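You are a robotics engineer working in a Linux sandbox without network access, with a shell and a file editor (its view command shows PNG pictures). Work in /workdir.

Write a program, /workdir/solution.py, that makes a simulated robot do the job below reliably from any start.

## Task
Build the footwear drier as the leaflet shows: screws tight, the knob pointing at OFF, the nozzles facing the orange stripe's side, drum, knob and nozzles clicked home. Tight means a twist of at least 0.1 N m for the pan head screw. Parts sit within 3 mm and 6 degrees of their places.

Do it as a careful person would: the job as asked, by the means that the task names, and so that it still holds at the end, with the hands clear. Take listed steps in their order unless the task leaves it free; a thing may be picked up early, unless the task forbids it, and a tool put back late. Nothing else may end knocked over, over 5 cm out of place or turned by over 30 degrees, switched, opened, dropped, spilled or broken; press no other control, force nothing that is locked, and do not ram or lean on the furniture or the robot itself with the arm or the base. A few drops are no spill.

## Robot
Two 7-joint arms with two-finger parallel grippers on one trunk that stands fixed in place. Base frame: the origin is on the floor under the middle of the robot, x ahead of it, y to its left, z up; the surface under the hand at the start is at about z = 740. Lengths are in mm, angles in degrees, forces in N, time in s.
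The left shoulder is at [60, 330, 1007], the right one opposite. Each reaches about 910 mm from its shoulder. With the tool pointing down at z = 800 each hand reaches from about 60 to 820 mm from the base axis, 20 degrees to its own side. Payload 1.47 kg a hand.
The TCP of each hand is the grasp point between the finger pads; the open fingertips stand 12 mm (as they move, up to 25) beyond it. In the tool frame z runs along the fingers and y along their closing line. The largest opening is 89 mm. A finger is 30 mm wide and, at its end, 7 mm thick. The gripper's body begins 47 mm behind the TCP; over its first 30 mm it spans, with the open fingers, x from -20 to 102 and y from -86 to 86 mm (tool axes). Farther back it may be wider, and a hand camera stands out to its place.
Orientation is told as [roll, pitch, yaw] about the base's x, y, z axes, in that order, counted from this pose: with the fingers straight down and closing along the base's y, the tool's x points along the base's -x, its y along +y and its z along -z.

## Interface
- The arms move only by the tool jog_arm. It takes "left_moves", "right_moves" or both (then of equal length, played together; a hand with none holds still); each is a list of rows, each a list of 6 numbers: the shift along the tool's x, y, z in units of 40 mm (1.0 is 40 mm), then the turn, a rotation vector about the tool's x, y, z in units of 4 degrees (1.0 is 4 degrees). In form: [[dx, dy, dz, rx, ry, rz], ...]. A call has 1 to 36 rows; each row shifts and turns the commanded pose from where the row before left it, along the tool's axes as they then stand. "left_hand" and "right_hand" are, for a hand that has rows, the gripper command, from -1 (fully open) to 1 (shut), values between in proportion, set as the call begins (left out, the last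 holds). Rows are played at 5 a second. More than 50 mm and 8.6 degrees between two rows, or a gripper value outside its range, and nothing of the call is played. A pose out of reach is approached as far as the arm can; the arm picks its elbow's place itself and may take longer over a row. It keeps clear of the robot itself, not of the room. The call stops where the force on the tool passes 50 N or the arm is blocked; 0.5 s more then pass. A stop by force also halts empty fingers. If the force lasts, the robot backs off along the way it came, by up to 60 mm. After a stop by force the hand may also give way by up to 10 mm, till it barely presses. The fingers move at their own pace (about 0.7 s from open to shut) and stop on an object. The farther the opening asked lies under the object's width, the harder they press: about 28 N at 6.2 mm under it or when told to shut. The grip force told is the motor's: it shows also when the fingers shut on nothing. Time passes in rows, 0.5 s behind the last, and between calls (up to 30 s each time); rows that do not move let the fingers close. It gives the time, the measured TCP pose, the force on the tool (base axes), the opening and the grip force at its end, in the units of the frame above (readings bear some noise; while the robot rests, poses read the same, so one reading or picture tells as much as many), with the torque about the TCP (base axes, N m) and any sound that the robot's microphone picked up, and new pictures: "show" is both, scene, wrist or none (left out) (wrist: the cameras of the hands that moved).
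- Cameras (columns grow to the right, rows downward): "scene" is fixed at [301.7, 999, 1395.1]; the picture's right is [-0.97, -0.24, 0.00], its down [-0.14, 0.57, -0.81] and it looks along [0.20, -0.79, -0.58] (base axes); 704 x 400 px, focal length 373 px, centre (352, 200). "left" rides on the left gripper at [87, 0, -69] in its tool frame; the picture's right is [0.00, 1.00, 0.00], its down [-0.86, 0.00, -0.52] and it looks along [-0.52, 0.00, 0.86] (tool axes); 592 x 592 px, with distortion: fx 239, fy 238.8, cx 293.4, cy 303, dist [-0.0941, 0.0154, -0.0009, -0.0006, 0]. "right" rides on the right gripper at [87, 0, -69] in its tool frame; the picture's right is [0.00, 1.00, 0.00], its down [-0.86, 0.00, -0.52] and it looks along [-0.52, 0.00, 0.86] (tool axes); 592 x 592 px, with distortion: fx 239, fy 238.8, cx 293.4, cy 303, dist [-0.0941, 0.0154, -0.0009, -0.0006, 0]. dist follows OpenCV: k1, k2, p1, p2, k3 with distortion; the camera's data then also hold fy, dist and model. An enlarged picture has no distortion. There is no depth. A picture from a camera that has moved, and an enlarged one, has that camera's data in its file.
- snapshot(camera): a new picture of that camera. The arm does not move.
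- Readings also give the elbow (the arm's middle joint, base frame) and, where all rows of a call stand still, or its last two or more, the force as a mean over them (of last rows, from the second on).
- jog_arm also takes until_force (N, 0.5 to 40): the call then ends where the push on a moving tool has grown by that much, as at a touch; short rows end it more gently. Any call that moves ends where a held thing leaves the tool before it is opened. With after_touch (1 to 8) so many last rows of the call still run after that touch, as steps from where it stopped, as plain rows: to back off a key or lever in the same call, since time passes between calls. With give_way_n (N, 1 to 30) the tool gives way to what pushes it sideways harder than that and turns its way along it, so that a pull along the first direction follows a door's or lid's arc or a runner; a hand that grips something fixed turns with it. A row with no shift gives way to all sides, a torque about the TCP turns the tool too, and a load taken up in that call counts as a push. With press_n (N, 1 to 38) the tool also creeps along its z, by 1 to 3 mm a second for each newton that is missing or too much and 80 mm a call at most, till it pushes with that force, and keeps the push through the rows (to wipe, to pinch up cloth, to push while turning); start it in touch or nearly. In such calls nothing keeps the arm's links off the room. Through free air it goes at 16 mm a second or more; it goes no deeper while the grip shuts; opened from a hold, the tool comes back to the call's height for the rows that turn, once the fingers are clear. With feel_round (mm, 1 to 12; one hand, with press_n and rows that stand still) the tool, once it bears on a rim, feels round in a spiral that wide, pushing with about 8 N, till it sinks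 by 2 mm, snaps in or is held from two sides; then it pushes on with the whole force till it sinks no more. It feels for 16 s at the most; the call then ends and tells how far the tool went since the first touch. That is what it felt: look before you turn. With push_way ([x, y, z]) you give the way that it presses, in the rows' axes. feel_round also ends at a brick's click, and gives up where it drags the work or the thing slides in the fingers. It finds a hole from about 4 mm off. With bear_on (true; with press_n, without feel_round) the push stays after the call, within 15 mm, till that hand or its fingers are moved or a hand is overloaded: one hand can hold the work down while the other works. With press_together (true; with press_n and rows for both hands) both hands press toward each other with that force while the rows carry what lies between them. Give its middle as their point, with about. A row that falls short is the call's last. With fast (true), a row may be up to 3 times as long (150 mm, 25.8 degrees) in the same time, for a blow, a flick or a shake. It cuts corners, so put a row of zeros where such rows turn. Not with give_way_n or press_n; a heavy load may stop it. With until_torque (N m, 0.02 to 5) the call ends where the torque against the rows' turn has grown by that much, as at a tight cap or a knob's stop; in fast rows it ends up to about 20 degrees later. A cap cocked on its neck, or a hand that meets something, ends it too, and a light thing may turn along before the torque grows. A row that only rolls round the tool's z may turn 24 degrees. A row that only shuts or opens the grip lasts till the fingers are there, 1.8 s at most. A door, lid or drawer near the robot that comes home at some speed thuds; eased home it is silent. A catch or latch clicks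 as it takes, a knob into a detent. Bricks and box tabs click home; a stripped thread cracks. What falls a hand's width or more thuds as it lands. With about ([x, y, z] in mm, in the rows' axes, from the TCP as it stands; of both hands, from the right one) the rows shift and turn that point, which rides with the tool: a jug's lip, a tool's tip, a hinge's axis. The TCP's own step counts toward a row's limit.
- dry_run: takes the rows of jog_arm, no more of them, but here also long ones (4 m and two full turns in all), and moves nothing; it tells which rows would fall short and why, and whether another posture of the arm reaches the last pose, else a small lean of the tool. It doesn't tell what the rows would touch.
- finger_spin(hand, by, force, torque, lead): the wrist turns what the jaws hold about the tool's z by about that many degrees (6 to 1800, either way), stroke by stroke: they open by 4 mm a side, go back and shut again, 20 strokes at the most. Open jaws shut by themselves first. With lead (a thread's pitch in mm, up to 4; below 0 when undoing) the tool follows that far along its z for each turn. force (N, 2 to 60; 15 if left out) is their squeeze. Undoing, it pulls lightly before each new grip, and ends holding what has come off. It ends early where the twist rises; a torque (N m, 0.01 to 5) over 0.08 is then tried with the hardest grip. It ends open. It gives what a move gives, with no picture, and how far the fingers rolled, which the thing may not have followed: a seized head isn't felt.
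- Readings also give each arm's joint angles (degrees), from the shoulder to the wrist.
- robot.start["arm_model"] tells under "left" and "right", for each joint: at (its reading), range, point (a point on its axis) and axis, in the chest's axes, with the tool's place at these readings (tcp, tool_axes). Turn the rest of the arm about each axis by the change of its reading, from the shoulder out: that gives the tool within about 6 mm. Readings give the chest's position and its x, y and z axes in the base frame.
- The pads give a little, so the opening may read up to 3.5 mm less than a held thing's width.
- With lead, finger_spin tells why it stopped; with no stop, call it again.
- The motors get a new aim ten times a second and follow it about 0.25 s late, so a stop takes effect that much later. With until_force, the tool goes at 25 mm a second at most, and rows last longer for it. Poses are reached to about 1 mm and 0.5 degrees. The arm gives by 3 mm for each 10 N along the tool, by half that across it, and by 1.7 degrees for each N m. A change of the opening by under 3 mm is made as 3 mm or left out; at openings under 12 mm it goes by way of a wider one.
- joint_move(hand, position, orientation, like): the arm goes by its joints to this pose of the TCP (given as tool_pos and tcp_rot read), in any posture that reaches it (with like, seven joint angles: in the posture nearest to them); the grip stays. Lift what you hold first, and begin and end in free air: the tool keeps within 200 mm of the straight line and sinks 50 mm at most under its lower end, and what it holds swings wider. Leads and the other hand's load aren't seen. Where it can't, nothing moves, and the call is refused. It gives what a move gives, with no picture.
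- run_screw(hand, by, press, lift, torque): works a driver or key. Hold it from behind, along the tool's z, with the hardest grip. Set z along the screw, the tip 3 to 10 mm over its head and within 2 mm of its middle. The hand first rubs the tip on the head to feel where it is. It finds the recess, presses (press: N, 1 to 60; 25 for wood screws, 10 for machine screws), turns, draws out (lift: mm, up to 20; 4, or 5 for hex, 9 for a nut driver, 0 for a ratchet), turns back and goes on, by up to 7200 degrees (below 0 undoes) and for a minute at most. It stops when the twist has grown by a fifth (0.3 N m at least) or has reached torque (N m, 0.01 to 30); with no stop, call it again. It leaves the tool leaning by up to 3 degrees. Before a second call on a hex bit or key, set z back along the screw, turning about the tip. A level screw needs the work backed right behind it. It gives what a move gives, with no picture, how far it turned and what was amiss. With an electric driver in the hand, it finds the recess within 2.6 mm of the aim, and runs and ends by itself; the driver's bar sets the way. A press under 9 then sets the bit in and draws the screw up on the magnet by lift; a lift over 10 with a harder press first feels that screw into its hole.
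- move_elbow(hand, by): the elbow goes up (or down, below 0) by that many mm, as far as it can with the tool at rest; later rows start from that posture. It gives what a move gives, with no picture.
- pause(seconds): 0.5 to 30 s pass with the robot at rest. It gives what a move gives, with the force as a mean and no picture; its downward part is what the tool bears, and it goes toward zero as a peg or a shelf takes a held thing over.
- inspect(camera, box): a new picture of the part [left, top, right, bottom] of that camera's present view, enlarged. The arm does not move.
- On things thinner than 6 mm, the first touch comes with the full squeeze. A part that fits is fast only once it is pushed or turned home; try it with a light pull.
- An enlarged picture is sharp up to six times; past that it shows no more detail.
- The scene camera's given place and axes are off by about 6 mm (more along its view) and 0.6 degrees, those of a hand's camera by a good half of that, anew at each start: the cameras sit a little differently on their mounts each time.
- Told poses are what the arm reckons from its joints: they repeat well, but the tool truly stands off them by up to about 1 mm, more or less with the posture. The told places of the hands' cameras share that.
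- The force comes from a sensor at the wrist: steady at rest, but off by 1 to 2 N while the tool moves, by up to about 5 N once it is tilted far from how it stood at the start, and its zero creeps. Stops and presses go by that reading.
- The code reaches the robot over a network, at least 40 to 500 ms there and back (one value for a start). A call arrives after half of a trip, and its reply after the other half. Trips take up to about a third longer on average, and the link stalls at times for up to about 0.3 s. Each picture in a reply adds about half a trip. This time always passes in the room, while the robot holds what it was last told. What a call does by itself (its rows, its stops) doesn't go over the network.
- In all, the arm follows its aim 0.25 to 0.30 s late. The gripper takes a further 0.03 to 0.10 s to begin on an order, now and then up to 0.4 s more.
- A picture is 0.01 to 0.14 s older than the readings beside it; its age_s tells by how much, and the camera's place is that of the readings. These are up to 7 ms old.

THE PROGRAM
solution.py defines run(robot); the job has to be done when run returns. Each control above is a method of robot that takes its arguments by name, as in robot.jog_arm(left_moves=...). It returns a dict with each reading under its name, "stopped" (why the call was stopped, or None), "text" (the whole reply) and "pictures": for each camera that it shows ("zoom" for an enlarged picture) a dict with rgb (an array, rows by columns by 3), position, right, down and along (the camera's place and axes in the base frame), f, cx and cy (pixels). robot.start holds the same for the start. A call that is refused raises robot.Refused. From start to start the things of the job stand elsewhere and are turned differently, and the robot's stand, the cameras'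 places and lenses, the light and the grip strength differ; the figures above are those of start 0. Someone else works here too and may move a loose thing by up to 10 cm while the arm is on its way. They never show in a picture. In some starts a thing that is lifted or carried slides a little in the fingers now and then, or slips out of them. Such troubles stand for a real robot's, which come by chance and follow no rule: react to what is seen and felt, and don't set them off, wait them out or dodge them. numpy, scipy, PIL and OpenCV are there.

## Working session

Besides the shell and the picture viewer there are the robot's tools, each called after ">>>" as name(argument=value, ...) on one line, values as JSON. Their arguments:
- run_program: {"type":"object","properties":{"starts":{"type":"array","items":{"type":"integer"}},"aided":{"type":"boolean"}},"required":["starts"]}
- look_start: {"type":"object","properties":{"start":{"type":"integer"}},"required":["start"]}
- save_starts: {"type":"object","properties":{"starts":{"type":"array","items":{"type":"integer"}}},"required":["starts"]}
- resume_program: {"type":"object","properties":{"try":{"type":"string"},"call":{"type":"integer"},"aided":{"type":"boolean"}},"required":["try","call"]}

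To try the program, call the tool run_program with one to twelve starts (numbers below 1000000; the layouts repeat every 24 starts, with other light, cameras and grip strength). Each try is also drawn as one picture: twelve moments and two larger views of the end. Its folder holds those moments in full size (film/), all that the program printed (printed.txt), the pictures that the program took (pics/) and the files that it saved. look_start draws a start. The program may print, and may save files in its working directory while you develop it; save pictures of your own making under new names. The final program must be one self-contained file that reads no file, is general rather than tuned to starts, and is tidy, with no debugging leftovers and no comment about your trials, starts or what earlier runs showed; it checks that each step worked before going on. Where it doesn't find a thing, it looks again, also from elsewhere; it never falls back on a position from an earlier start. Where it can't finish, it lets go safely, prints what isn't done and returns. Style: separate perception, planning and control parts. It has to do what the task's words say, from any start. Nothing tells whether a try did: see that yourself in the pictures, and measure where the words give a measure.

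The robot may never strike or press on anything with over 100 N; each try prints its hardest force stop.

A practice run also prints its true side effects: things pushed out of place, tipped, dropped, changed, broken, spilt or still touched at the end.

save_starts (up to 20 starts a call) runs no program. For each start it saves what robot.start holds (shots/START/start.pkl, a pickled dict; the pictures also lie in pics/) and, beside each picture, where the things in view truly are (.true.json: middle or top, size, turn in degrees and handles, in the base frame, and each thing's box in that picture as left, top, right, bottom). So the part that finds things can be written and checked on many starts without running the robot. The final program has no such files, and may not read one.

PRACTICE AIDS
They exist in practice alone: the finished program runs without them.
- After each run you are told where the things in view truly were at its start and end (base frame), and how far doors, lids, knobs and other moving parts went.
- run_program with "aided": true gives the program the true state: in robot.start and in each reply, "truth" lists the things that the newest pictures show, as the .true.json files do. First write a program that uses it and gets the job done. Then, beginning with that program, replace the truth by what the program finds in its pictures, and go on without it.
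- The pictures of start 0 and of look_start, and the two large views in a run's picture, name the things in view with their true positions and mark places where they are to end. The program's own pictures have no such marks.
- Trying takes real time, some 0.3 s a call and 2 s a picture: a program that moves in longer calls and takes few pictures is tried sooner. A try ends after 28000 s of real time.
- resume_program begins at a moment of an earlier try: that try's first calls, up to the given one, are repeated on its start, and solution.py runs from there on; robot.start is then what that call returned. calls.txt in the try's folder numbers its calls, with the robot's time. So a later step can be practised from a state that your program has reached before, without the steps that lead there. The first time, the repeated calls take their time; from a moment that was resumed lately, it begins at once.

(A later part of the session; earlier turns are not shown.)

```bash
cd /workdir; ls; ls dev dev/src; wc -l dev/src/*
```

```text
__pycache__
data
dev
pics
runs
shots
solution.py
start0
dev:
ba.py
base.py
cal0.npy
exp.py
lg.sh
load.py
meas.py
mkexp.sh
mont.py
mountL.npy
mountR.npy
old
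pm.py
rect.py
src

dev/src:
10_geometry.py
20_models.py
25_kinds.py
30_fit.py
35_search.py
50_kinematics.py
  282 dev/src/10_geometry.py
  135 dev/src/20_models.py
  105 dev/src/25_kinds.py
  186 dev/src/30_fit.py
  192 dev/src/35_search.py
   68 dev/src/50_kinematics.py
  968 total
```

```bash
cd /workdir; cat dev/src/10_geometry.py dev/src/20_models.py
```

```text
"""Builds the footwear drier that the leaflet shows.

Lengths are in mm, angles in degrees, forces in N. A pose is a 4 x 4 matrix in the robot's base frame.

The file has five parts:
  GEOMETRY    poses, convex solids, and the shapes of the parts and of the gripper
  PERCEPTION  finds those shapes in pictures and keeps a model of the table top
  PLANNING    arm kinematics, collision tests, and the choice of grips, views and free places
  CONTROL     the robot's calls: moving, looking, gripping, pressing
  JOB         the leaflet's steps, each with its check
"""
import functools
import itertools

import cv2
import numpy as np
from scipy.spatial import ConvexHull, cKDTree
from scipy.spatial.transform import Rotation

cv2.setNumThreads(1)


# ======================================================================================================
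# GEOMETRY
# ======================================================================================================

X, Y, Z = np.eye(3)
inv = np.linalg.inv
norm = np.linalg.norm


def unit(vector):
    vector = np.asarray(vector, float)
    return vector / np.maximum(norm(vector, axis=-1, keepdims=True), 1e-12)


def frame(axes=np.eye(3), origin=(0, 0, 0)):
    pose = np.eye(4)
    pose[:3, :3], pose[:3, 3] = axes, origin
    return pose


def shift(x=0.0, y=0.0, z=0.0):
    return frame(origin=(x, y, z))


def turn(axis, degrees):
    return frame(Rotation.from_rotvec(np.radians(degrees) * unit(axis)).as_matrix())


def about(point, motion):
    """The same motion, with its turn made about the given point."""
    return shift(*point) @ motion @ shift(*-np.asarray(point, float))


def carry(pose, points):
    return points @ pose[:3, :3].T + pose[:3, 3]


def carry_all(poses, points):
    """The points as each of the poses carries them."""
    return points @ poses[:, :3, :3].transpose(0, 2, 1) + poses[:, None, :3, 3]


def moved(poses, shifts):
    """The poses, each moved by its own shift."""
    poses = poses + np.zeros(np.shape(shifts)[:-1] + (4, 4))
    poses[..., :3, 3] += shifts
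    return poses


def shifted(poses, shifts):
    """Each of the poses moved by each of the shifts."""
    return moved(poses, shifts[:, None]).reshape(-1, 4, 4)


def twist_of(pose):
    """Shift (mm) and rotation vector (degrees) of a pose."""
    return np.r_[pose[:3, 3], np.degrees(Rotation.from_matrix(pose[:3, :3]).as_rotvec())]


def pose_of(twist):
    return frame(Rotation.from_rotvec(np.radians(twist[3:])).as_matrix(), twist[:3])


def between(start, end, share):
    """The pose that lies this share of the way along the straight line from start to end."""
    return start @ pose_of(twist_of(inv(start) @ end) * share)


def gap(a, b):
    """Distance and angle between two poses."""
    twist = twist_of(inv(a) @ b)
    return norm(twist[:3]), norm(twist[3:])


def angle_between(a, b):
    return np.degrees(np.arccos(np.clip(unit(a) @ unit(b), -1, 1)))


def swing(a, b):
    """The smallest turn that takes direction a to direction b."""
    axis = np.cross(a, b)
    if norm(axis) < 1e-9:
        axis = np.cross(a, X if abs(unit(a)[0]) < 0.9 else Y)
    return turn(axis, angle_between(a, b))


def heading(direction):
    return np.degrees(np.arctan2(direction[1], direction[0]))


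def bearing(degrees):
    return np.array([np.cos(np.radians(degrees)), np.sin(np.radians(degrees)), 0.0])


def wrap(degrees):
    return (degrees + 180) % 360 - 180


def lathe(*profile, at=(0, 0), sides=32):
    """Corners of a round body about an upright axis, from (radius, height) pairs."""
    ring = np.array([bearing(360 * k / sides) for k in range(sides)])
    return np.vstack([ring * radius + (*at, height) for radius, height in profile])


def slab(*profile, at=(0, 0)):
    """Corners of an oblong body, from (length, width, height) triples."""
    ring = np.array([(1, 1, 0), (-1, 1, 0), (-1, -1, 0), (1, -1, 0)]) / 2
    return np.vstack([ring * (length, width, 0) + (*at, height) for length, width, height in profile])


def along_lines(starts, ends, spacing):
    """Points spread over straight lines, and the index of each point's line."""
    counts = np.maximum(1, np.round(norm(ends - starts, axis=1) / spacing)).astype(int)
    line = np.repeat(np.arange(len(starts)), counts)
    share = (np.arange(counts.sum()) - (np.cumsum(counts) - counts)[line] + 0.5) / counts[line]
    return starts[line] + share[:, None] * (ends - starts)[line], line


class Solid:
    """A convex body, which may have a convex cavity. Sharp ones show their creases."""

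    def __init__(self, corners, cavity=None, sharp=True):
        self.hull = ConvexHull(corners)
        self.corners = corners[self.hull.vertices]
        self.planes = np.unique(np.round(self.hull.equations, 5), axis=0)
        self.sharp = sharp
        self.cavity = None if cavity is None else Solid(cavity)
        self.centre = (corners.min(0) + corners.max(0)) / 2
        self.radius = norm(corners - self.centre, axis=1).max()

    def distance(self, points):
        """How far points lie outside the body (a lower bound); below zero inside."""
        outside = (points @ self.planes[:, :3].T + self.planes[:, 3]).max(1)
        return outside if self.cavity is None else np.maximum(outside, -self.cavity.distance(points))

    def _crossing(self, eye, points, grown):
        """The stretch of each ray from the eye (0) to a point (1) that lies within the convex hull."""
        first = self.planes[:, :3] @ eye + self.planes[:, 3] - grown
        slope = (points - eye) @ self.planes[:, :3].T
        slope[np.abs(slope) < 1e-9] = 1e-9
        at = -first / slope
        return np.where(slope < 0, at, 0).max(1), np.where(slope > 0, at, 9).min(1)

    def hides(self, eye, points, slack):
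        """Which points the body hides from the eye; the last stretch (slack) of each ray does not count."""
        rays = points - eye
        lengths = norm(rays, axis=1)
        nearest = np.clip(rays @ (self.centre - eye) / lengths ** 2, 0, 1)
        close = np.flatnonzero(norm(eye + nearest[:, None] * rays - self.centre, axis=1) < self.radius)
        hidden = np.zeros(len(points), bool)
        if len(close):
            enter, leave = self._crossing(eye, points[close], -0.2)
            leave = np.minimum(leave, 1 - slack / lengths[close])
            hit = enter < leave
            if self.cavity is not None:
                free_from, free_to = self.cavity._crossing(eye, points[close], 0.2)
                hit &= (enter < free_from) | (leave > free_to)
            hidden[close] = hit
        return hidden

    def edges(self, spacing):
        """Rows of: a point on an edge, the edge's direction, and the normals of the two faces that meet there."""
        hull = self.hull
        face, corner = np.nonzero(hull.neighbors > np.arange(len(hull.neighbors))[:, None])
        one, other = hull.equations[face, :3], hull.equations[hull.neighbors[face, corner], :3]
        starts = hull.points[hull.simplices[face, (corner + 1) % 3]]
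        ends = hull.points[hull.simplices[face, (corner + 2) % 3]]
        real = (one * other).sum(1) < 0.99999
        points, line = along_lines(starts[real], ends[real], spacing)
        return np.c_[points, unit(ends - starts)[real][line], one[real][line], other[real][line]]

    def frame_points(self):
        return np.vstack([self.corners, self.edges(25)[:, :3]])

    def skin(self, spacing):
        """Points spread evenly over the surface."""
        pieces = []
        for a, b, c in self.hull.points[self.hull.simplices]:
            count = int(np.ceil(2 * max(norm(b - a), norm(c - a), norm(c - b)) / spacing))
            i, j = np.nonzero(np.add.outer(np.arange(count + 1), np.arange(count + 1)) <= count)
            pieces.append(a + np.outer(i / count, b - a) + np.outer(j / count, c - a))
        points = np.vstack(pieces)
        points = points[np.unique(np.round(points / spacing), axis=0, return_index=True)[1]]
        if self.cavity is not None:
            points = np.vstack([points, self.cavity.skin(spacing)])
            points = points[self.distance(points) < 0.05]
        return points


class Shape:
    """Solids that make up one thing, with the closed lines (rims, marks) that show on them."""

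    def __init__(self, solids, lines=(), spacing=2.0):
        self.solids, self.spacing = solids, spacing
        self.corners = np.vstack([solid.corners for solid in solids] or lines)
        self.centre = (self.corners.min(0) + self.corners.max(0)) / 2
        self.radius = norm(self.corners - self.centre, axis=1).max()
        edges = [solid.edges(spacing) for solid in solids]
        creases = [solid.sharp & ((e[:, 6:9] * e[:, 9:]).sum(1) < 0.9) for solid, e in zip(solids, edges)]
        for loop in lines:
            ends = np.roll(loop, -1, axis=0)
            points, line = along_lines(loop, ends, spacing)
            edges.append(np.c_[points, unit(ends - loop)[line], np.zeros((len(points), 6))])
            creases.append(np.ones(len(points), bool))
        self.edges, self.creases = np.vstack(edges), np.concatenate(creases)

    def skin(self):
        points = np.vstack([solid.skin(1.5 * self.spacing) for solid in self.solids])
        return np.random.default_rng(0).permutation(points[self.distance(points) > -0.3])

    def distance(self, points):
        return np.min([solid.distance(points) for solid in self.solids], axis=0)

    def outline(self, eye):
        """Points and directions of the edges that face the eye: creases and the silhouette."""
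        toward = eye - self.edges[:, :3]
        one, other = (toward * self.edges[:, 6:9]).sum(1) >= 0, (toward * self.edges[:, 9:]).sum(1) >= 0
        shown = (one != other) | (self.creases & one)
        return self.edges[shown, :3], self.edges[shown, 3:6]


class Body:
    """A shape at a pose."""

    def __init__(self, shape, pose):
        self.shape, self.pose = shape, pose

    @property
    def centre(self):
        return carry(self.pose, self.shape.centre)

    def skin(self):
        return carry(self.pose, self.shape.skin)

    def depth_of(self, points):
        """How deep the points lie in the body; below zero outside."""
        local = carry(inv(self.pose), points)
        depth = self.shape.radius - norm(local - self.shape.centre, axis=1)
        near = depth > -20
        depth[near] = -self.shape.distance(local[near])
        return depth

    def hides(self, eye, points, slack=1.5):
        back = inv(self.pose)
        eye, points = carry(back, eye), carry(back, points)
        rays = points - eye
        nearest = np.clip(rays @ (self.shape.centre - eye) / (rays * rays).sum(1), 0, 1)
        hidden = np.zeros(len(points), bool)
        close = np.flatnonzero(norm(eye + nearest[:, None] * rays - self.shape.centre, axis=1) < self.shape.radius)
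        for solid in self.shape.solids:
            if not len(close):
                break
            hit = solid.hides(eye, points[close], slack)
            hidden[close[hit]] = True
            close = close[~hit]
        return hidden


# ---- The shapes. Each has its origin under its middle; the drier's front (the orange stripe) is toward -y. ----

TABLE = 740.0                                   # height of the table top
FLOOR, LEDGE = 8.0, 52.0                        # heights of the case's floor and of the posts that bear the plate
SOCKETS = [(x, y) for y in (50, -50) for x in (-70, 70)]
SCREW_HOLES = [(-96, 0), (96, 0)]
HOLSTER = (28, 33)                              # the hole in the jig's post, in which the screwdriver stands


def box(xs, ys, zs):
    return np.array(list(itertools.product(xs, ys, zs)), float)


def tube(outer, inner, low, high, at=(0, 0)):
    return Solid(lathe((outer, low), (outer, high), at=at), lathe((inner, low - 1), (inner, high + 1), at=at))


def block(length, width, low, high, at=(0, 0), bevel=0.0):
    top = [(length - 2 * bevel, width - 2 * bevel, high)] if bevel else []
    return Solid(slab((length, width, low), (length, width, high - bevel), *top, at=at))


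def peg(radius, low, high, at=(0, 0), bevel=0.0):
    top = [(radius - bevel, high)] if bevel else []
    return Solid(lathe((radius, low), (radius, high - bevel), *top, at=at))


def case_shape():
    pockets = [(23.2, 51.2, 22, (-58, 0)), (23.2, 51.2, 22, (58, 0)), (41.2, 41.2, 17, (0, -48)),
               (71.2, 9.2, 22.5, (0, 60))]
    solids = [Solid(slab((220, 170, 0), (220, 170, 59)), slab((212, 162, FLOOR), (212, 162, 60))),
              tube(22, 18.6, FLOOR, 15.5, (0, 12))]
    lines = [slab((214.5, 164.5, 59)), lathe((19.8, 15.5), at=(0, 12))]
    for length, width, top, at in pockets:
        solids.append(Solid(slab((length + 6, width + 6, FLOOR), (length + 6, width + 6, top), at=at),
                            slab((length, width, 0), (length, width, 60), at=at)))
        lines.append(slab((length + 2.4, width + 2.4, top), at=at))
    for at in SCREW_HOLES:
        solids.append(tube(7.5, 3.2, FLOOR, LEDGE, at))
        lines.append(lathe((3.2, LEDGE), at=at))
    solids += [block(9, 9, FLOOR, LEDGE, (x, y)) for x in (-101.5, 101.5) for y in (-76.5, 76.5)]
    return Shape(solids, lines)


def plate_shape():
    solids = [block(211, 161, 0, 6), tube(19, 15.6, 6, 14.7, (0, 45))]
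    lines = [lathe((16.8, 14.7), at=(0, 45)), lathe((5, 6), at=(0, -48)), lathe((3, 6), at=(0, -25))]
    for at in SOCKETS:
        solids.append(tube(18.5, 13.4, 6, 30, at))
        lines.append(lathe((14.8, 30), at=at))
    return Shape(solids, lines + [lathe((3.5, 6), at=at) for at in SCREW_HOLES])


def pipe_shape(length):
    wall = Solid(lathe((12, 0), (13, 1), (13, length - 1), (12, length)), lathe((10, -1), (10, length + 1)))
    return Shape([wall], [lathe((10, 0)), lathe((10, length))])


SPOUT = shift(z=28) @ turn(X, 79)


def nozzle_shape():
    shoulder = [(10.4 + 6.1 * np.cos(a), 38.6 + 6.1 * np.sin(a)) for a in np.radians([0, 20, 40, 60, 75])]
    cap = Solid(lathe((16.5, 0), *shoulder, (7.4, 45.8), (1, 46.2)), lathe((13.4, -1), (13.4, 14)))
    spout = Solid(carry(SPOUT, lathe((12.5, 0), (13.4, 34.5))), carry(SPOUT, lathe((11, 24), (11, 36))))
    return Shape([cap, spout], [lathe((16.5, 13.8)), lathe((13.9, 0)), carry(SPOUT, lathe((11, 34.5)))], 1.5)


def drum_shape():
    cup = Solid(lathe((26, 0), (26, 17)), lathe((21, 2.7), (21, 18)))
    return Shape([cup, peg(7, 2.7, 17)], [lathe((21, 17))], 1.5)


def heater_shape():
    fins = Solid(slab((22, 37, 0), (22, 37, 39)), sharp=False)
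    return Shape([fins] + [block(22, 6.5, 0, 40, (0, y)) for y in (-21.75, 21.75)], spacing=1.5)


def knob_shape():
    """Its pointer points along y."""
    return Shape([peg(15.9, 0, 12), peg(15, 12, 16.7, bevel=1.3)], [slab((3.5, 13, 17), at=(0, 7))], 1.0)


def screw_shape():
    return Shape([Solid(lathe((2.2, 0), (2.8, 0.7), (2.8, 16))), peg(5.5, 16, 20, bevel=1)], spacing=0.7)


def jig_shape():
    post = Solid(slab((34, 33.5, 11.5), (34, 33.5, 84.5), at=HOLSTER), lathe((4, 11.5), (4, 86), at=HOLSTER))
    holes = [lathe((3.5, 19.7), at=(-28.5, y)) for y in (-30, 10)]
    return Shape([block(95, 110, 0, 11.5), block(38, 80, 11.5, 19.7, (-28.5, -10)), post], holes)


def driver_shape():
    """The screwdriver stands on its tip."""
    return Shape([Solid(lathe((0.8, 0), (3, 4), (3, 102))),
                  Solid(lathe((6, 102), (11.5, 105), (13.5, 110), (13, 126))),
                  Solid(lathe((13, 126), (15.5, 140), (16.8, 155), (16.8, 188.5))),
                  Solid(lathe((16.8, 188.5), (16.6, 196), (14.5, 201), (9, 204), (3, 205)))])


def easel_shape():
    board = np.array([(x + back, y, z) for x, z in ((0, 0), (152, 272)) for y in (-212, 212) for back in (0, 4)])
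    return Shape([Solid(board)], spacing=5.0)


def both_sides(*parts):
    return [Solid(corners * (1, side, 1)) for corners in parts for side in (1, -1)]


def finger_outline(opening):
    """The edges of the wide open fingers that the hand's camera sees best, in the tool's frame."""
    edges = [((-15.1, 0, 7), (-15.1, 0, -25)), ((-12, 0, 9.7), (13, 0, 9.7)), ((-12, 0, -27.4), (11, 0, -27.4)),
             ((15.15, 2.6, 8.85), (15.15, 6.2, 8.85)), ((15.15, 7.1, 8), (15.15, 7.1, 1)),
             ((7.95, 13.45, -6), (7.95, 13.45, -22)), ((-10, 1.85, -27.8), (10, 1.85, -27.8))]
    return Shape([], [(np.array(edge) + (0, opening / 2, 0)) * (1, side, 1) for edge in edges for side in (1, -1)], 1.0)


@functools.cache
def hand_shape(opening):
    """The room that the gripper takes, in the tool's frame: finger ends, their links, and the body."""
    half, tip = opening / 2, fingertip(opening)
    knee = np.interp(opening, (0, 89), (59, 87)), np.interp(opening, (0, 89), (-42, -70))
    link = (half + 3, tip - 45), (half + 18, tip - 39), (half + 34, tip - 58), knee, (knee[0], -90), (15, -75)
    fingers = both_sides(box((-15.6, 15.6), (half, half + 7), (tip - 40, tip)),
                         box((-8.5, 8.5), (half + 7, half + 14.5), (tip - 40, tip - 7)),
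                         box((-15, 15), (half + 1, half + 18), (tip - 51, tip - 38)),
                         np.array([(x, y, z) for x in (-10, 10) for y, z in link]))
    body = np.vstack([box((-22, 22), (-52, 52), (-47,)), box((-38, 38), (-52, 52), (-85, -160))])
    return Shape(fingers + [Solid(body)], spacing=10)


def fingertip(opening):
    """How far the fingertips stand beyond the TCP."""
    return np.sqrt(55 ** 2 - (opening / 2 - 8.9) ** 2) - 30
```

```bash
cd /workdir; cat dev/src/25_kinds.py dev/src/30_fit.py
```

```text
class Kind:
    """What is known of one sort of thing.

    colours   the colour labels that it shows
    spins     the turns that leave it as it is
    downs     its directions that point down where it can be set on the table; odd_downs, where else it may rest
    pinches   where fingers can take it: (point between them, their closing line, width)
    decks     the heights of its flat tops, on which other things may lie
    marks     points on or beside it that show other colours, and these colours
    """

    def __init__(self, name, shape, colours, spins=(np.eye(4),), downs=(-Z,), odd_downs=(), pinches=(), decks=(),
                 marks=None):
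        self.name, self.shape, self.colours = name, shape, colours.split()
        self.spins, self.pinches, self.decks, self.marks = np.array(spins), pinches, decks, marks
        self.heart = shape.skin.mean(0)
        self.stands = [self._rests(down) for down in downs]
        self.rests = np.vstack(self.stands + [self._rests(down) for down in odd_downs])

    def _rests(self, down):
        """The poses in which it rests with that direction down and its heart over the origin, at every heading."""
        rest = swing(down, -Z)
        rest = shift(*-carry(rest, self.heart)[:2], -carry(rest, self.shape.corners)[:, 2].min()) @ rest
        alike = sum(np.allclose(spin[:3, :3] @ down, down) for spin in self.spins)
        return np.array([turn(Z, yaw) @ rest for yaw in np.arange(0, 360 / alike - 1, 15)])

    def nearest_spin(self, pose, to):
        """Of the poses that look the same as the given one, the one that is turned most like another."""
        poses = pose @ self.spins
        return poses[np.argmax((poses[:, :3, :3] * to[:3, :3]).sum((1, 2)))]


def spins_of(count):
    return [turn(Z, 360 * k / count) for k in range(count)]


def across(width, *heights, line=Y):
    return [((0, 0, height), line, width) for height in heights]


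def pipe_kind(name, length, colours):
    spins = [spin @ about((0, 0, length / 2), turn(X, flip)) for flip in (0, 180) for spin in ROUND]
    return Kind(name, pipe_shape(length), colours, spins, odd_downs=[X],
                pinches=across(26, length - 8, length - 22, length - 45))


ROUND = spins_of(24)
CASE = Kind("case", case_shape(), "dark grey", decks=[FLOOR], pinches=[
    *(((x, y, 48), Y, 4) for x in (-60, 0, 60) for y in (-83, 83)),
    *(((x, y, 48), X, 4) for x in (-108, 108) for y in (-40, 40))])
PLATE = Kind("plate", plate_shape(), "pale grey", decks=[6], pinches=[((0, 45, 11), Y, 38)])
MOTOR = Kind("motor", Shape([peg(18, 0, 21, bevel=1), peg(2, 21, 31)], spacing=1.5), "pale grey dark shade", ROUND, (-Z, X),
             pinches=across(36, 15))
DRUM = Kind("drum", drum_shape(), "yellow", ROUND, (-Z, X, Z), pinches=across(52, 9))
HEATER = Kind("heater", heater_shape(), "red grey dark pale shade", spins_of(2), (-Z, X, Y),
              pinches=across(50, 28) + across(22, 28, line=X), marks=(box((-7, 7), (-22, 22), (5, 20, 35)), "red"))
FILTER = Kind("filter", Shape([block(70, 8, 0, 41, bevel=1)], spacing=1.5), "green pale grey", spins_of(2), (-Z, Y),
              pinches=across(70, 29, line=X) + across(8, 31), marks=(box((-33, 0, 33), (0,), (3, 20, 39)), "green"))
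TIMER = Kind("timer", Shape([block(40, 40, 0, 33.5, bevel=0.8), peg(3, 33.5, 63)], spacing=1.5), "blue", spins_of(4),
             (-Z, X), pinches=across(40, 23))
POD = Kind("pod", Shape([peg(15, 0, 24, bevel=2)], spacing=1.5), "purple", ROUND, (-Z, X), [Z], across(30, 17))
KNOB = Kind("knob", knob_shape(), "dark grey", downs=(-Z, X, -X), odd_downs=(Z, Y, -Y),
            pinches=[((0, 0, 8), bearing(angle), 31.8) for angle in range(0, 180, 15)],
            marks=(box((0,), (3, 5, 7, 9, 11), (17,)), "pale grey"))
SCREW = Kind("screw", screw_shape(), "grey dark pale shade", ROUND, [unit((1, 0, -0.19))], (-Z, Z),
             across(11, 18) + across(20, 10, line=Z))
LONG_PIPE, SHORT_PIPE = pipe_kind("long pipe", 160, "dark"), pipe_kind("short pipe", 100, "pale grey")
NOZZLE = Kind("nozzle", nozzle_shape(), "orange wood", downs=(-Z, bearing(-4.6), bearing(184.6)),
              pinches=across(33, 16, 28, line=X) + [((0, -10, 21.5), Y, 53)])
DRIVER = Kind("screwdriver", driver_shape(), "yellow dark", ROUND, pinches=across(32, 180))
JIG = Kind("jig", jig_shape(), "wood orange", decks=[11.5, 19.7])
RACK = Kind("rack", Shape([block(250, 60, 0, 10)] + [peg(9, 10, 32, (x, 0), 2) for x in (-96, -32, 32, 96)]),
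            "wood orange", spins_of(2), decks=[10])
EASEL = Kind("leaflet", easel_shape(), "pale grey", marks=(np.vstack([
    box((-10, -30), np.linspace(-200, 200, 9), (0,)), box((0, 10, 20), (-240, -224, 224, 240), (0,))]), "table shade"))
EASEL.rests = np.array([turn(Z, yaw) @ EASEL.rests[0] for yaw in range(-40, 41, 8)])      # it faces the robot

INVENTORY = [EASEL, CASE, PLATE, RACK, JIG, DRIVER, *[LONG_PIPE] * 2, *[SHORT_PIPE] * 2, *[NOZZLE] * 4, *[HEATER] * 2,
             FILTER, TIMER, DRUM, POD, MOTOR, KNOB, *[SCREW] * 2]


class Thing(Body):
    """A thing on the table. One that is built in rides on its base."""

    def __init__(self, kind, pose):
        self.kind, self.shape, self.base, self.local = kind, kind.shape, None, pose

    @property
    def pose(self):
        return self.local if self.base is None else self.base.pose @ self.local

    @pose.setter
    def pose(self, pose):
        self.local = pose if self.base is None else inv(self.base.pose) @ pose

    @property
    def heart(self):
        return carry(self.pose, self.kind.heart)

    def ride_on(self, base):
        pose = self.pose
        self.base = base
        self.pose = pose
# ======================================================================================================
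# PERCEPTION
# ======================================================================================================

class View:
    """A picture with its camera's pose, and the bodies (the hand) that screen parts of it."""

    def __init__(self, picture, pose, screens=()):
        self.rgb = np.ascontiguousarray(picture["rgb"], np.uint8)
        self.pose, self.screens = pose, list(screens)
        self.focal = np.array([picture["f"], picture.get("fy", picture["f"])], float)
        self.middle = np.array([picture["cx"], picture["cy"]], float)
        self.lens = np.array(picture.get("dist", np.zeros(5)), float)
        self.size = np.array(self.rgb.shape[1::-1])
        self.labels = None

    @property
    def eye(self):
        return self.pose[:3, 3]

    def depth(self, points):
        return (points - self.eye) @ self.pose[:3, 2]

    def project(self, points):
        local = (points - self.eye) @ self.pose[:3, :3]
        flat = local[..., :2] / np.maximum(local[..., 2:], 1e-3)
        if self.lens.any():
            flat = np.clip(flat, -4, 4)
            k1, k2, p1, p2, k3 = self.lens
            x, y = flat[..., 0], flat[..., 1]
            r2 = x * x + y * y
            radial = 1 + r2 * (k1 + r2 * (k2 + r2 * k3))
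            flat = np.stack([x * radial + 2 * p1 * x * y + p2 * (r2 + 2 * x * x),
                             y * radial + p1 * (r2 + 2 * y * y) + 2 * p2 * x * y], -1)
        return flat * self.focal + self.middle

    def frames(self, points, border=3):
        pixels = self.project(points)
        return ((pixels > border) & (pixels < self.size - 1 - border)).all(-1) & (self.depth(points) > 20)

    def sample(self, image, points):
        """The image's values where the points show; zero outside the picture."""
        pixels = np.rint(self.project(points)).astype(int)
        inside = ((pixels >= 0) & (pixels < self.size)).all(-1) & (self.depth(points) > 20)
        pixels = pixels * inside[..., None]
        values = image[pixels[..., 1], pixels[..., 0]]
        values[~inside] = 0
        return values

    def sees(self, points, bodies=()):
        """Which points lie in the picture and are hidden neither by the bodies nor by the hands."""
        seen = self.frames(points)
        for body in (*self.screens, *bodies):
            if seen.any():
                seen[seen] = ~body.hides(self.eye, points[seen])
        return seen


class EdgeProbe:
    """The picture's contrast across each visible edge point of a body, within reach (mm) of that point."""

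    SAMPLES = 20
    MOST_POINTS = 900

    def __init__(self, body, view, others, reach):
        points, directions = body.shape.outline(carry(inv(body.pose), view.eye))
        seen = np.flatnonzero(view.frames(carry(body.pose, points)))
        seen = seen[::1 + len(seen) // (2 * self.MOST_POINTS)]
        seen = seen[view.sees(carry(body.pose, points[seen]), [body, *others])]
        world, ways = carry(body.pose, points[seen]), directions[seen] @ body.pose[:3, :3].T
        scale = view.focal[0] / np.maximum(view.depth(world), 1)
        along = view.project(world + 0.1 * ways) - view.project(world)
        usable = norm(along, axis=1) > 0.03 * scale
        self.view, self.points, self.scale = view, points[seen][usable], scale[usable]
        self.pixels, along = view.project(world[usable]), unit(along[usable])
        self.across = along[:, ::-1] * (1, -1)
        self.step = np.maximum(0.7, reach * self.scale / self.SAMPLES)
        self.contrast = self._contrast(along) if len(self.points) else np.zeros((0, 2 * self.SAMPLES + 1))
        c = self.contrast
        self.peaks = np.zeros_like(c)
        self.peaks[:, 1:-1] = ((c[:, 1:-1] > c[:, :-2]) & (c[:, 1:-1] >= c[:, 2:])) * c[:, 1:-1] ** 2 / (
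            c[:, 1:-1] ** 2 + 6.0 ** 2)
        ticks = np.arange(-self.SAMPLES, self.SAMPLES + 1.0) + np.zeros_like(c)
        ticks[:, 1:-1] += np.clip((c[:, :-2] - c[:, 2:]) / np.minimum(
            2 * (c[:, :-2] - 2 * c[:, 1:-1] + c[:, 2:]), -1e-6), -0.5, 0.5)
        self.places = ticks * (self.step / self.scale)[:, None]

    def _contrast(self, along):
        image = cv2.GaussianBlur(self.view.rgb.astype(np.float32), (0, 0), max(0.6, 0.5 * np.median(self.step)))
        ticks = np.arange(-self.SAMPLES - 1, self.SAMPLES + 2)
        line = self.pixels[:, None] + (self.step[:, None] * ticks)[..., None] * self.across[:, None]
        colours = 0
        for side in (-1.5, 0, 1.5):
            at = (line + side * along[:, None]).astype(np.float32)
            colours = colours + cv2.remap(image, at[..., 0], at[..., 1], cv2.INTER_LINEAR,
                                          borderMode=cv2.BORDER_REPLICATE) / 3
        return norm(colours[:, 2:] - colours[:, :-2], axis=2) / np.sqrt(np.maximum(self.step, 1))[:, None]

    def offsets(self, pose):
        """How far (mm) each point has moved across its edge when the body stands at this pose."""
        moved = self.view.project(carry(pose, self.points)) - self.pixels
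        return (moved * self.across).sum(1) / self.scale

    def slopes(self, pose, pivot):
        """The change of the offsets with a twist of the body about the pivot."""
        world = carry(pose, self.points)
        here = self.view.project(world)
        slope = np.stack([((self.view.project(world + 0.1 * axis) - here) * self.across).sum(1)
                          for axis in np.eye(3)], 1) * 10 / self.scale[:, None]
        return np.c_[slope, np.radians(np.cross(world - pivot, slope))]

    def match(self, pose, width):
        """For each point the distance to the likeliest edge, and the trust in that edge."""
        misses = self.places - self.offsets(pose)[:, None]
        width = np.maximum(width, 0.9 / self.scale)[:, None]
        trust = self.peaks * np.exp(-0.5 * (misses / width) ** 2)
        best = np.arange(len(trust)), trust.argmax(1)
        return misses[best], trust[best]

    def scores(self, offsets, width):
        """For rows of offsets: how well the moved points lie on edges, summed over the points."""
        spread = np.maximum(width * self.scale / self.step, 1.0)[:, None]
        near = self.peaks.copy()
        for ticks in range(1, 7):
            fade = np.exp(-0.5 * (ticks / spread) ** 2)
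            near[:, ticks:] = np.maximum(near[:, ticks:], self.peaks[:, :-ticks] * fade)
            near[:, :-ticks] = np.maximum(near[:, :-ticks], self.peaks[:, ticks:] * fade)
        ticks = np.clip(np.rint(offsets * self.scale / self.step) + self.SAMPLES, 0, 2 * self.SAMPLES).astype(int)
        return near[np.arange(len(near)), ticks].sum(1)


GUESSES = np.vstack([np.zeros(6), np.random.default_rng(0).normal(size=(1500, 6))])


def fit(body, views, leeway, others=(), axes=np.eye(3), pivot=None, blur=0.3):
    """Moves the body so that its edges lie on those in the pictures.

    The leeway tells how far it may be off in shift and turn, along the given axes through the pivot; the blur,
    how truly the shape is drawn (mm). Returns the new pose and the share of its edges that the pictures bear out.
    """
    pivot = body.centre if pivot is None else pivot
    leeway = np.asarray(leeway, float)
    basis = np.kron(np.eye(2), axes) * leeway
    stray = max(*leeway[:3], np.radians(leeway[3:].max()) * body.shape.radius)
    state, pose = np.zeros(6), body.pose
    for reach, widths in ((max(2.5 * stray, 2.0), np.geomspace(max(stray / 3, 0.6), 0.6, 3)), (2.0, (0.5, 0.4, 0.3))):
        probes = [EdgeProbe(Body(body.shape, pose), view, others, reach) for view in views]
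        probes = [probe for probe in probes if len(probe.points)]
        count = sum(len(probe.points) for probe in probes)
        if count < 12:
            return body.pose, 0.0
        slopes = [probe.slopes(pose, pivot + basis[:3] @ state) @ basis for probe in probes]
        if pose is body.pose:
            scores = sum(probe.scores(GUESSES @ slope.T, widths[0]) for probe, slope in zip(probes, slopes))
            state = GUESSES[np.argmax(scores / count - 0.004 * (GUESSES ** 2).sum(1))].copy()
        slopes = np.vstack(slopes)
        for width in np.repeat(widths, 3):
            pose = about(pivot, pose_of(basis @ state)) @ body.pose
            misses, trust = np.hstack([probe.match(pose, width) for probe in probes])
            weighted = slopes.T * trust * min(1.0, 25 / count) / blur ** 2
            state += np.linalg.solve(weighted @ slopes + np.eye(6), weighted @ misses - state)
        pose = about(pivot, pose_of(basis @ state)) @ body.pose
    return pose, float(np.hstack([probe.match(pose, 0.35)[1] for probe in probes]).mean())


def fit_tilt(bodies, views, pivot):
    """The turn of a camera, about a point in its own frame, that makes its views of standing bodies agree."""
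    leeway = np.r_[np.tile((6, 6, 1.0, 1e-3, 1e-3, 2), len(bodies)), 0.4, 0.4, 0.4]
    state, cameras = np.zeros(len(leeway)), [view.pose for view in views]
    poses = [body.pose for body in bodies]
    for reach, widths in ((6.0, (2.5, 1.5, 1.0)), (3.0, (1.0, 0.7, 0.5))):
        probes = [(index, EdgeProbe(Body(body.shape, poses[index]), view, (), reach))
                  for index, body in enumerate(bodies) for view in views]
        slopes = np.vstack([np.c_[np.kron(np.eye(len(bodies))[index], probe.slopes(poses[index], bodies[index].centre)),
                                  -probe.slopes(poses[index], carry(probe.view.pose, pivot))[:, 3:]
                                  @ probe.view.pose[:3, :3]] for index, probe in probes]) * leeway
        for width in np.repeat(widths, 3):
            misses, trust = np.hstack([probe.match(poses[index], width) for index, probe in probes])
            weighted = slopes.T * trust * 200 / max(len(trust), 200) / 0.4 ** 2
            state += np.linalg.solve(weighted @ slopes + np.eye(len(state)), weighted @ misses - state)
            twists = (state * leeway)[:-3].reshape(-1, 6)
            poses = [about(body.centre, pose_of(twist)) @ body.pose for body, twist in zip(bodies, twists)]
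            tilt = about(pivot, pose_of(np.r_[0, 0, 0, (state * leeway)[-3:]]))
            for view, camera in zip(views, cameras):
                view.pose = camera @ tilt
    return tilt
```

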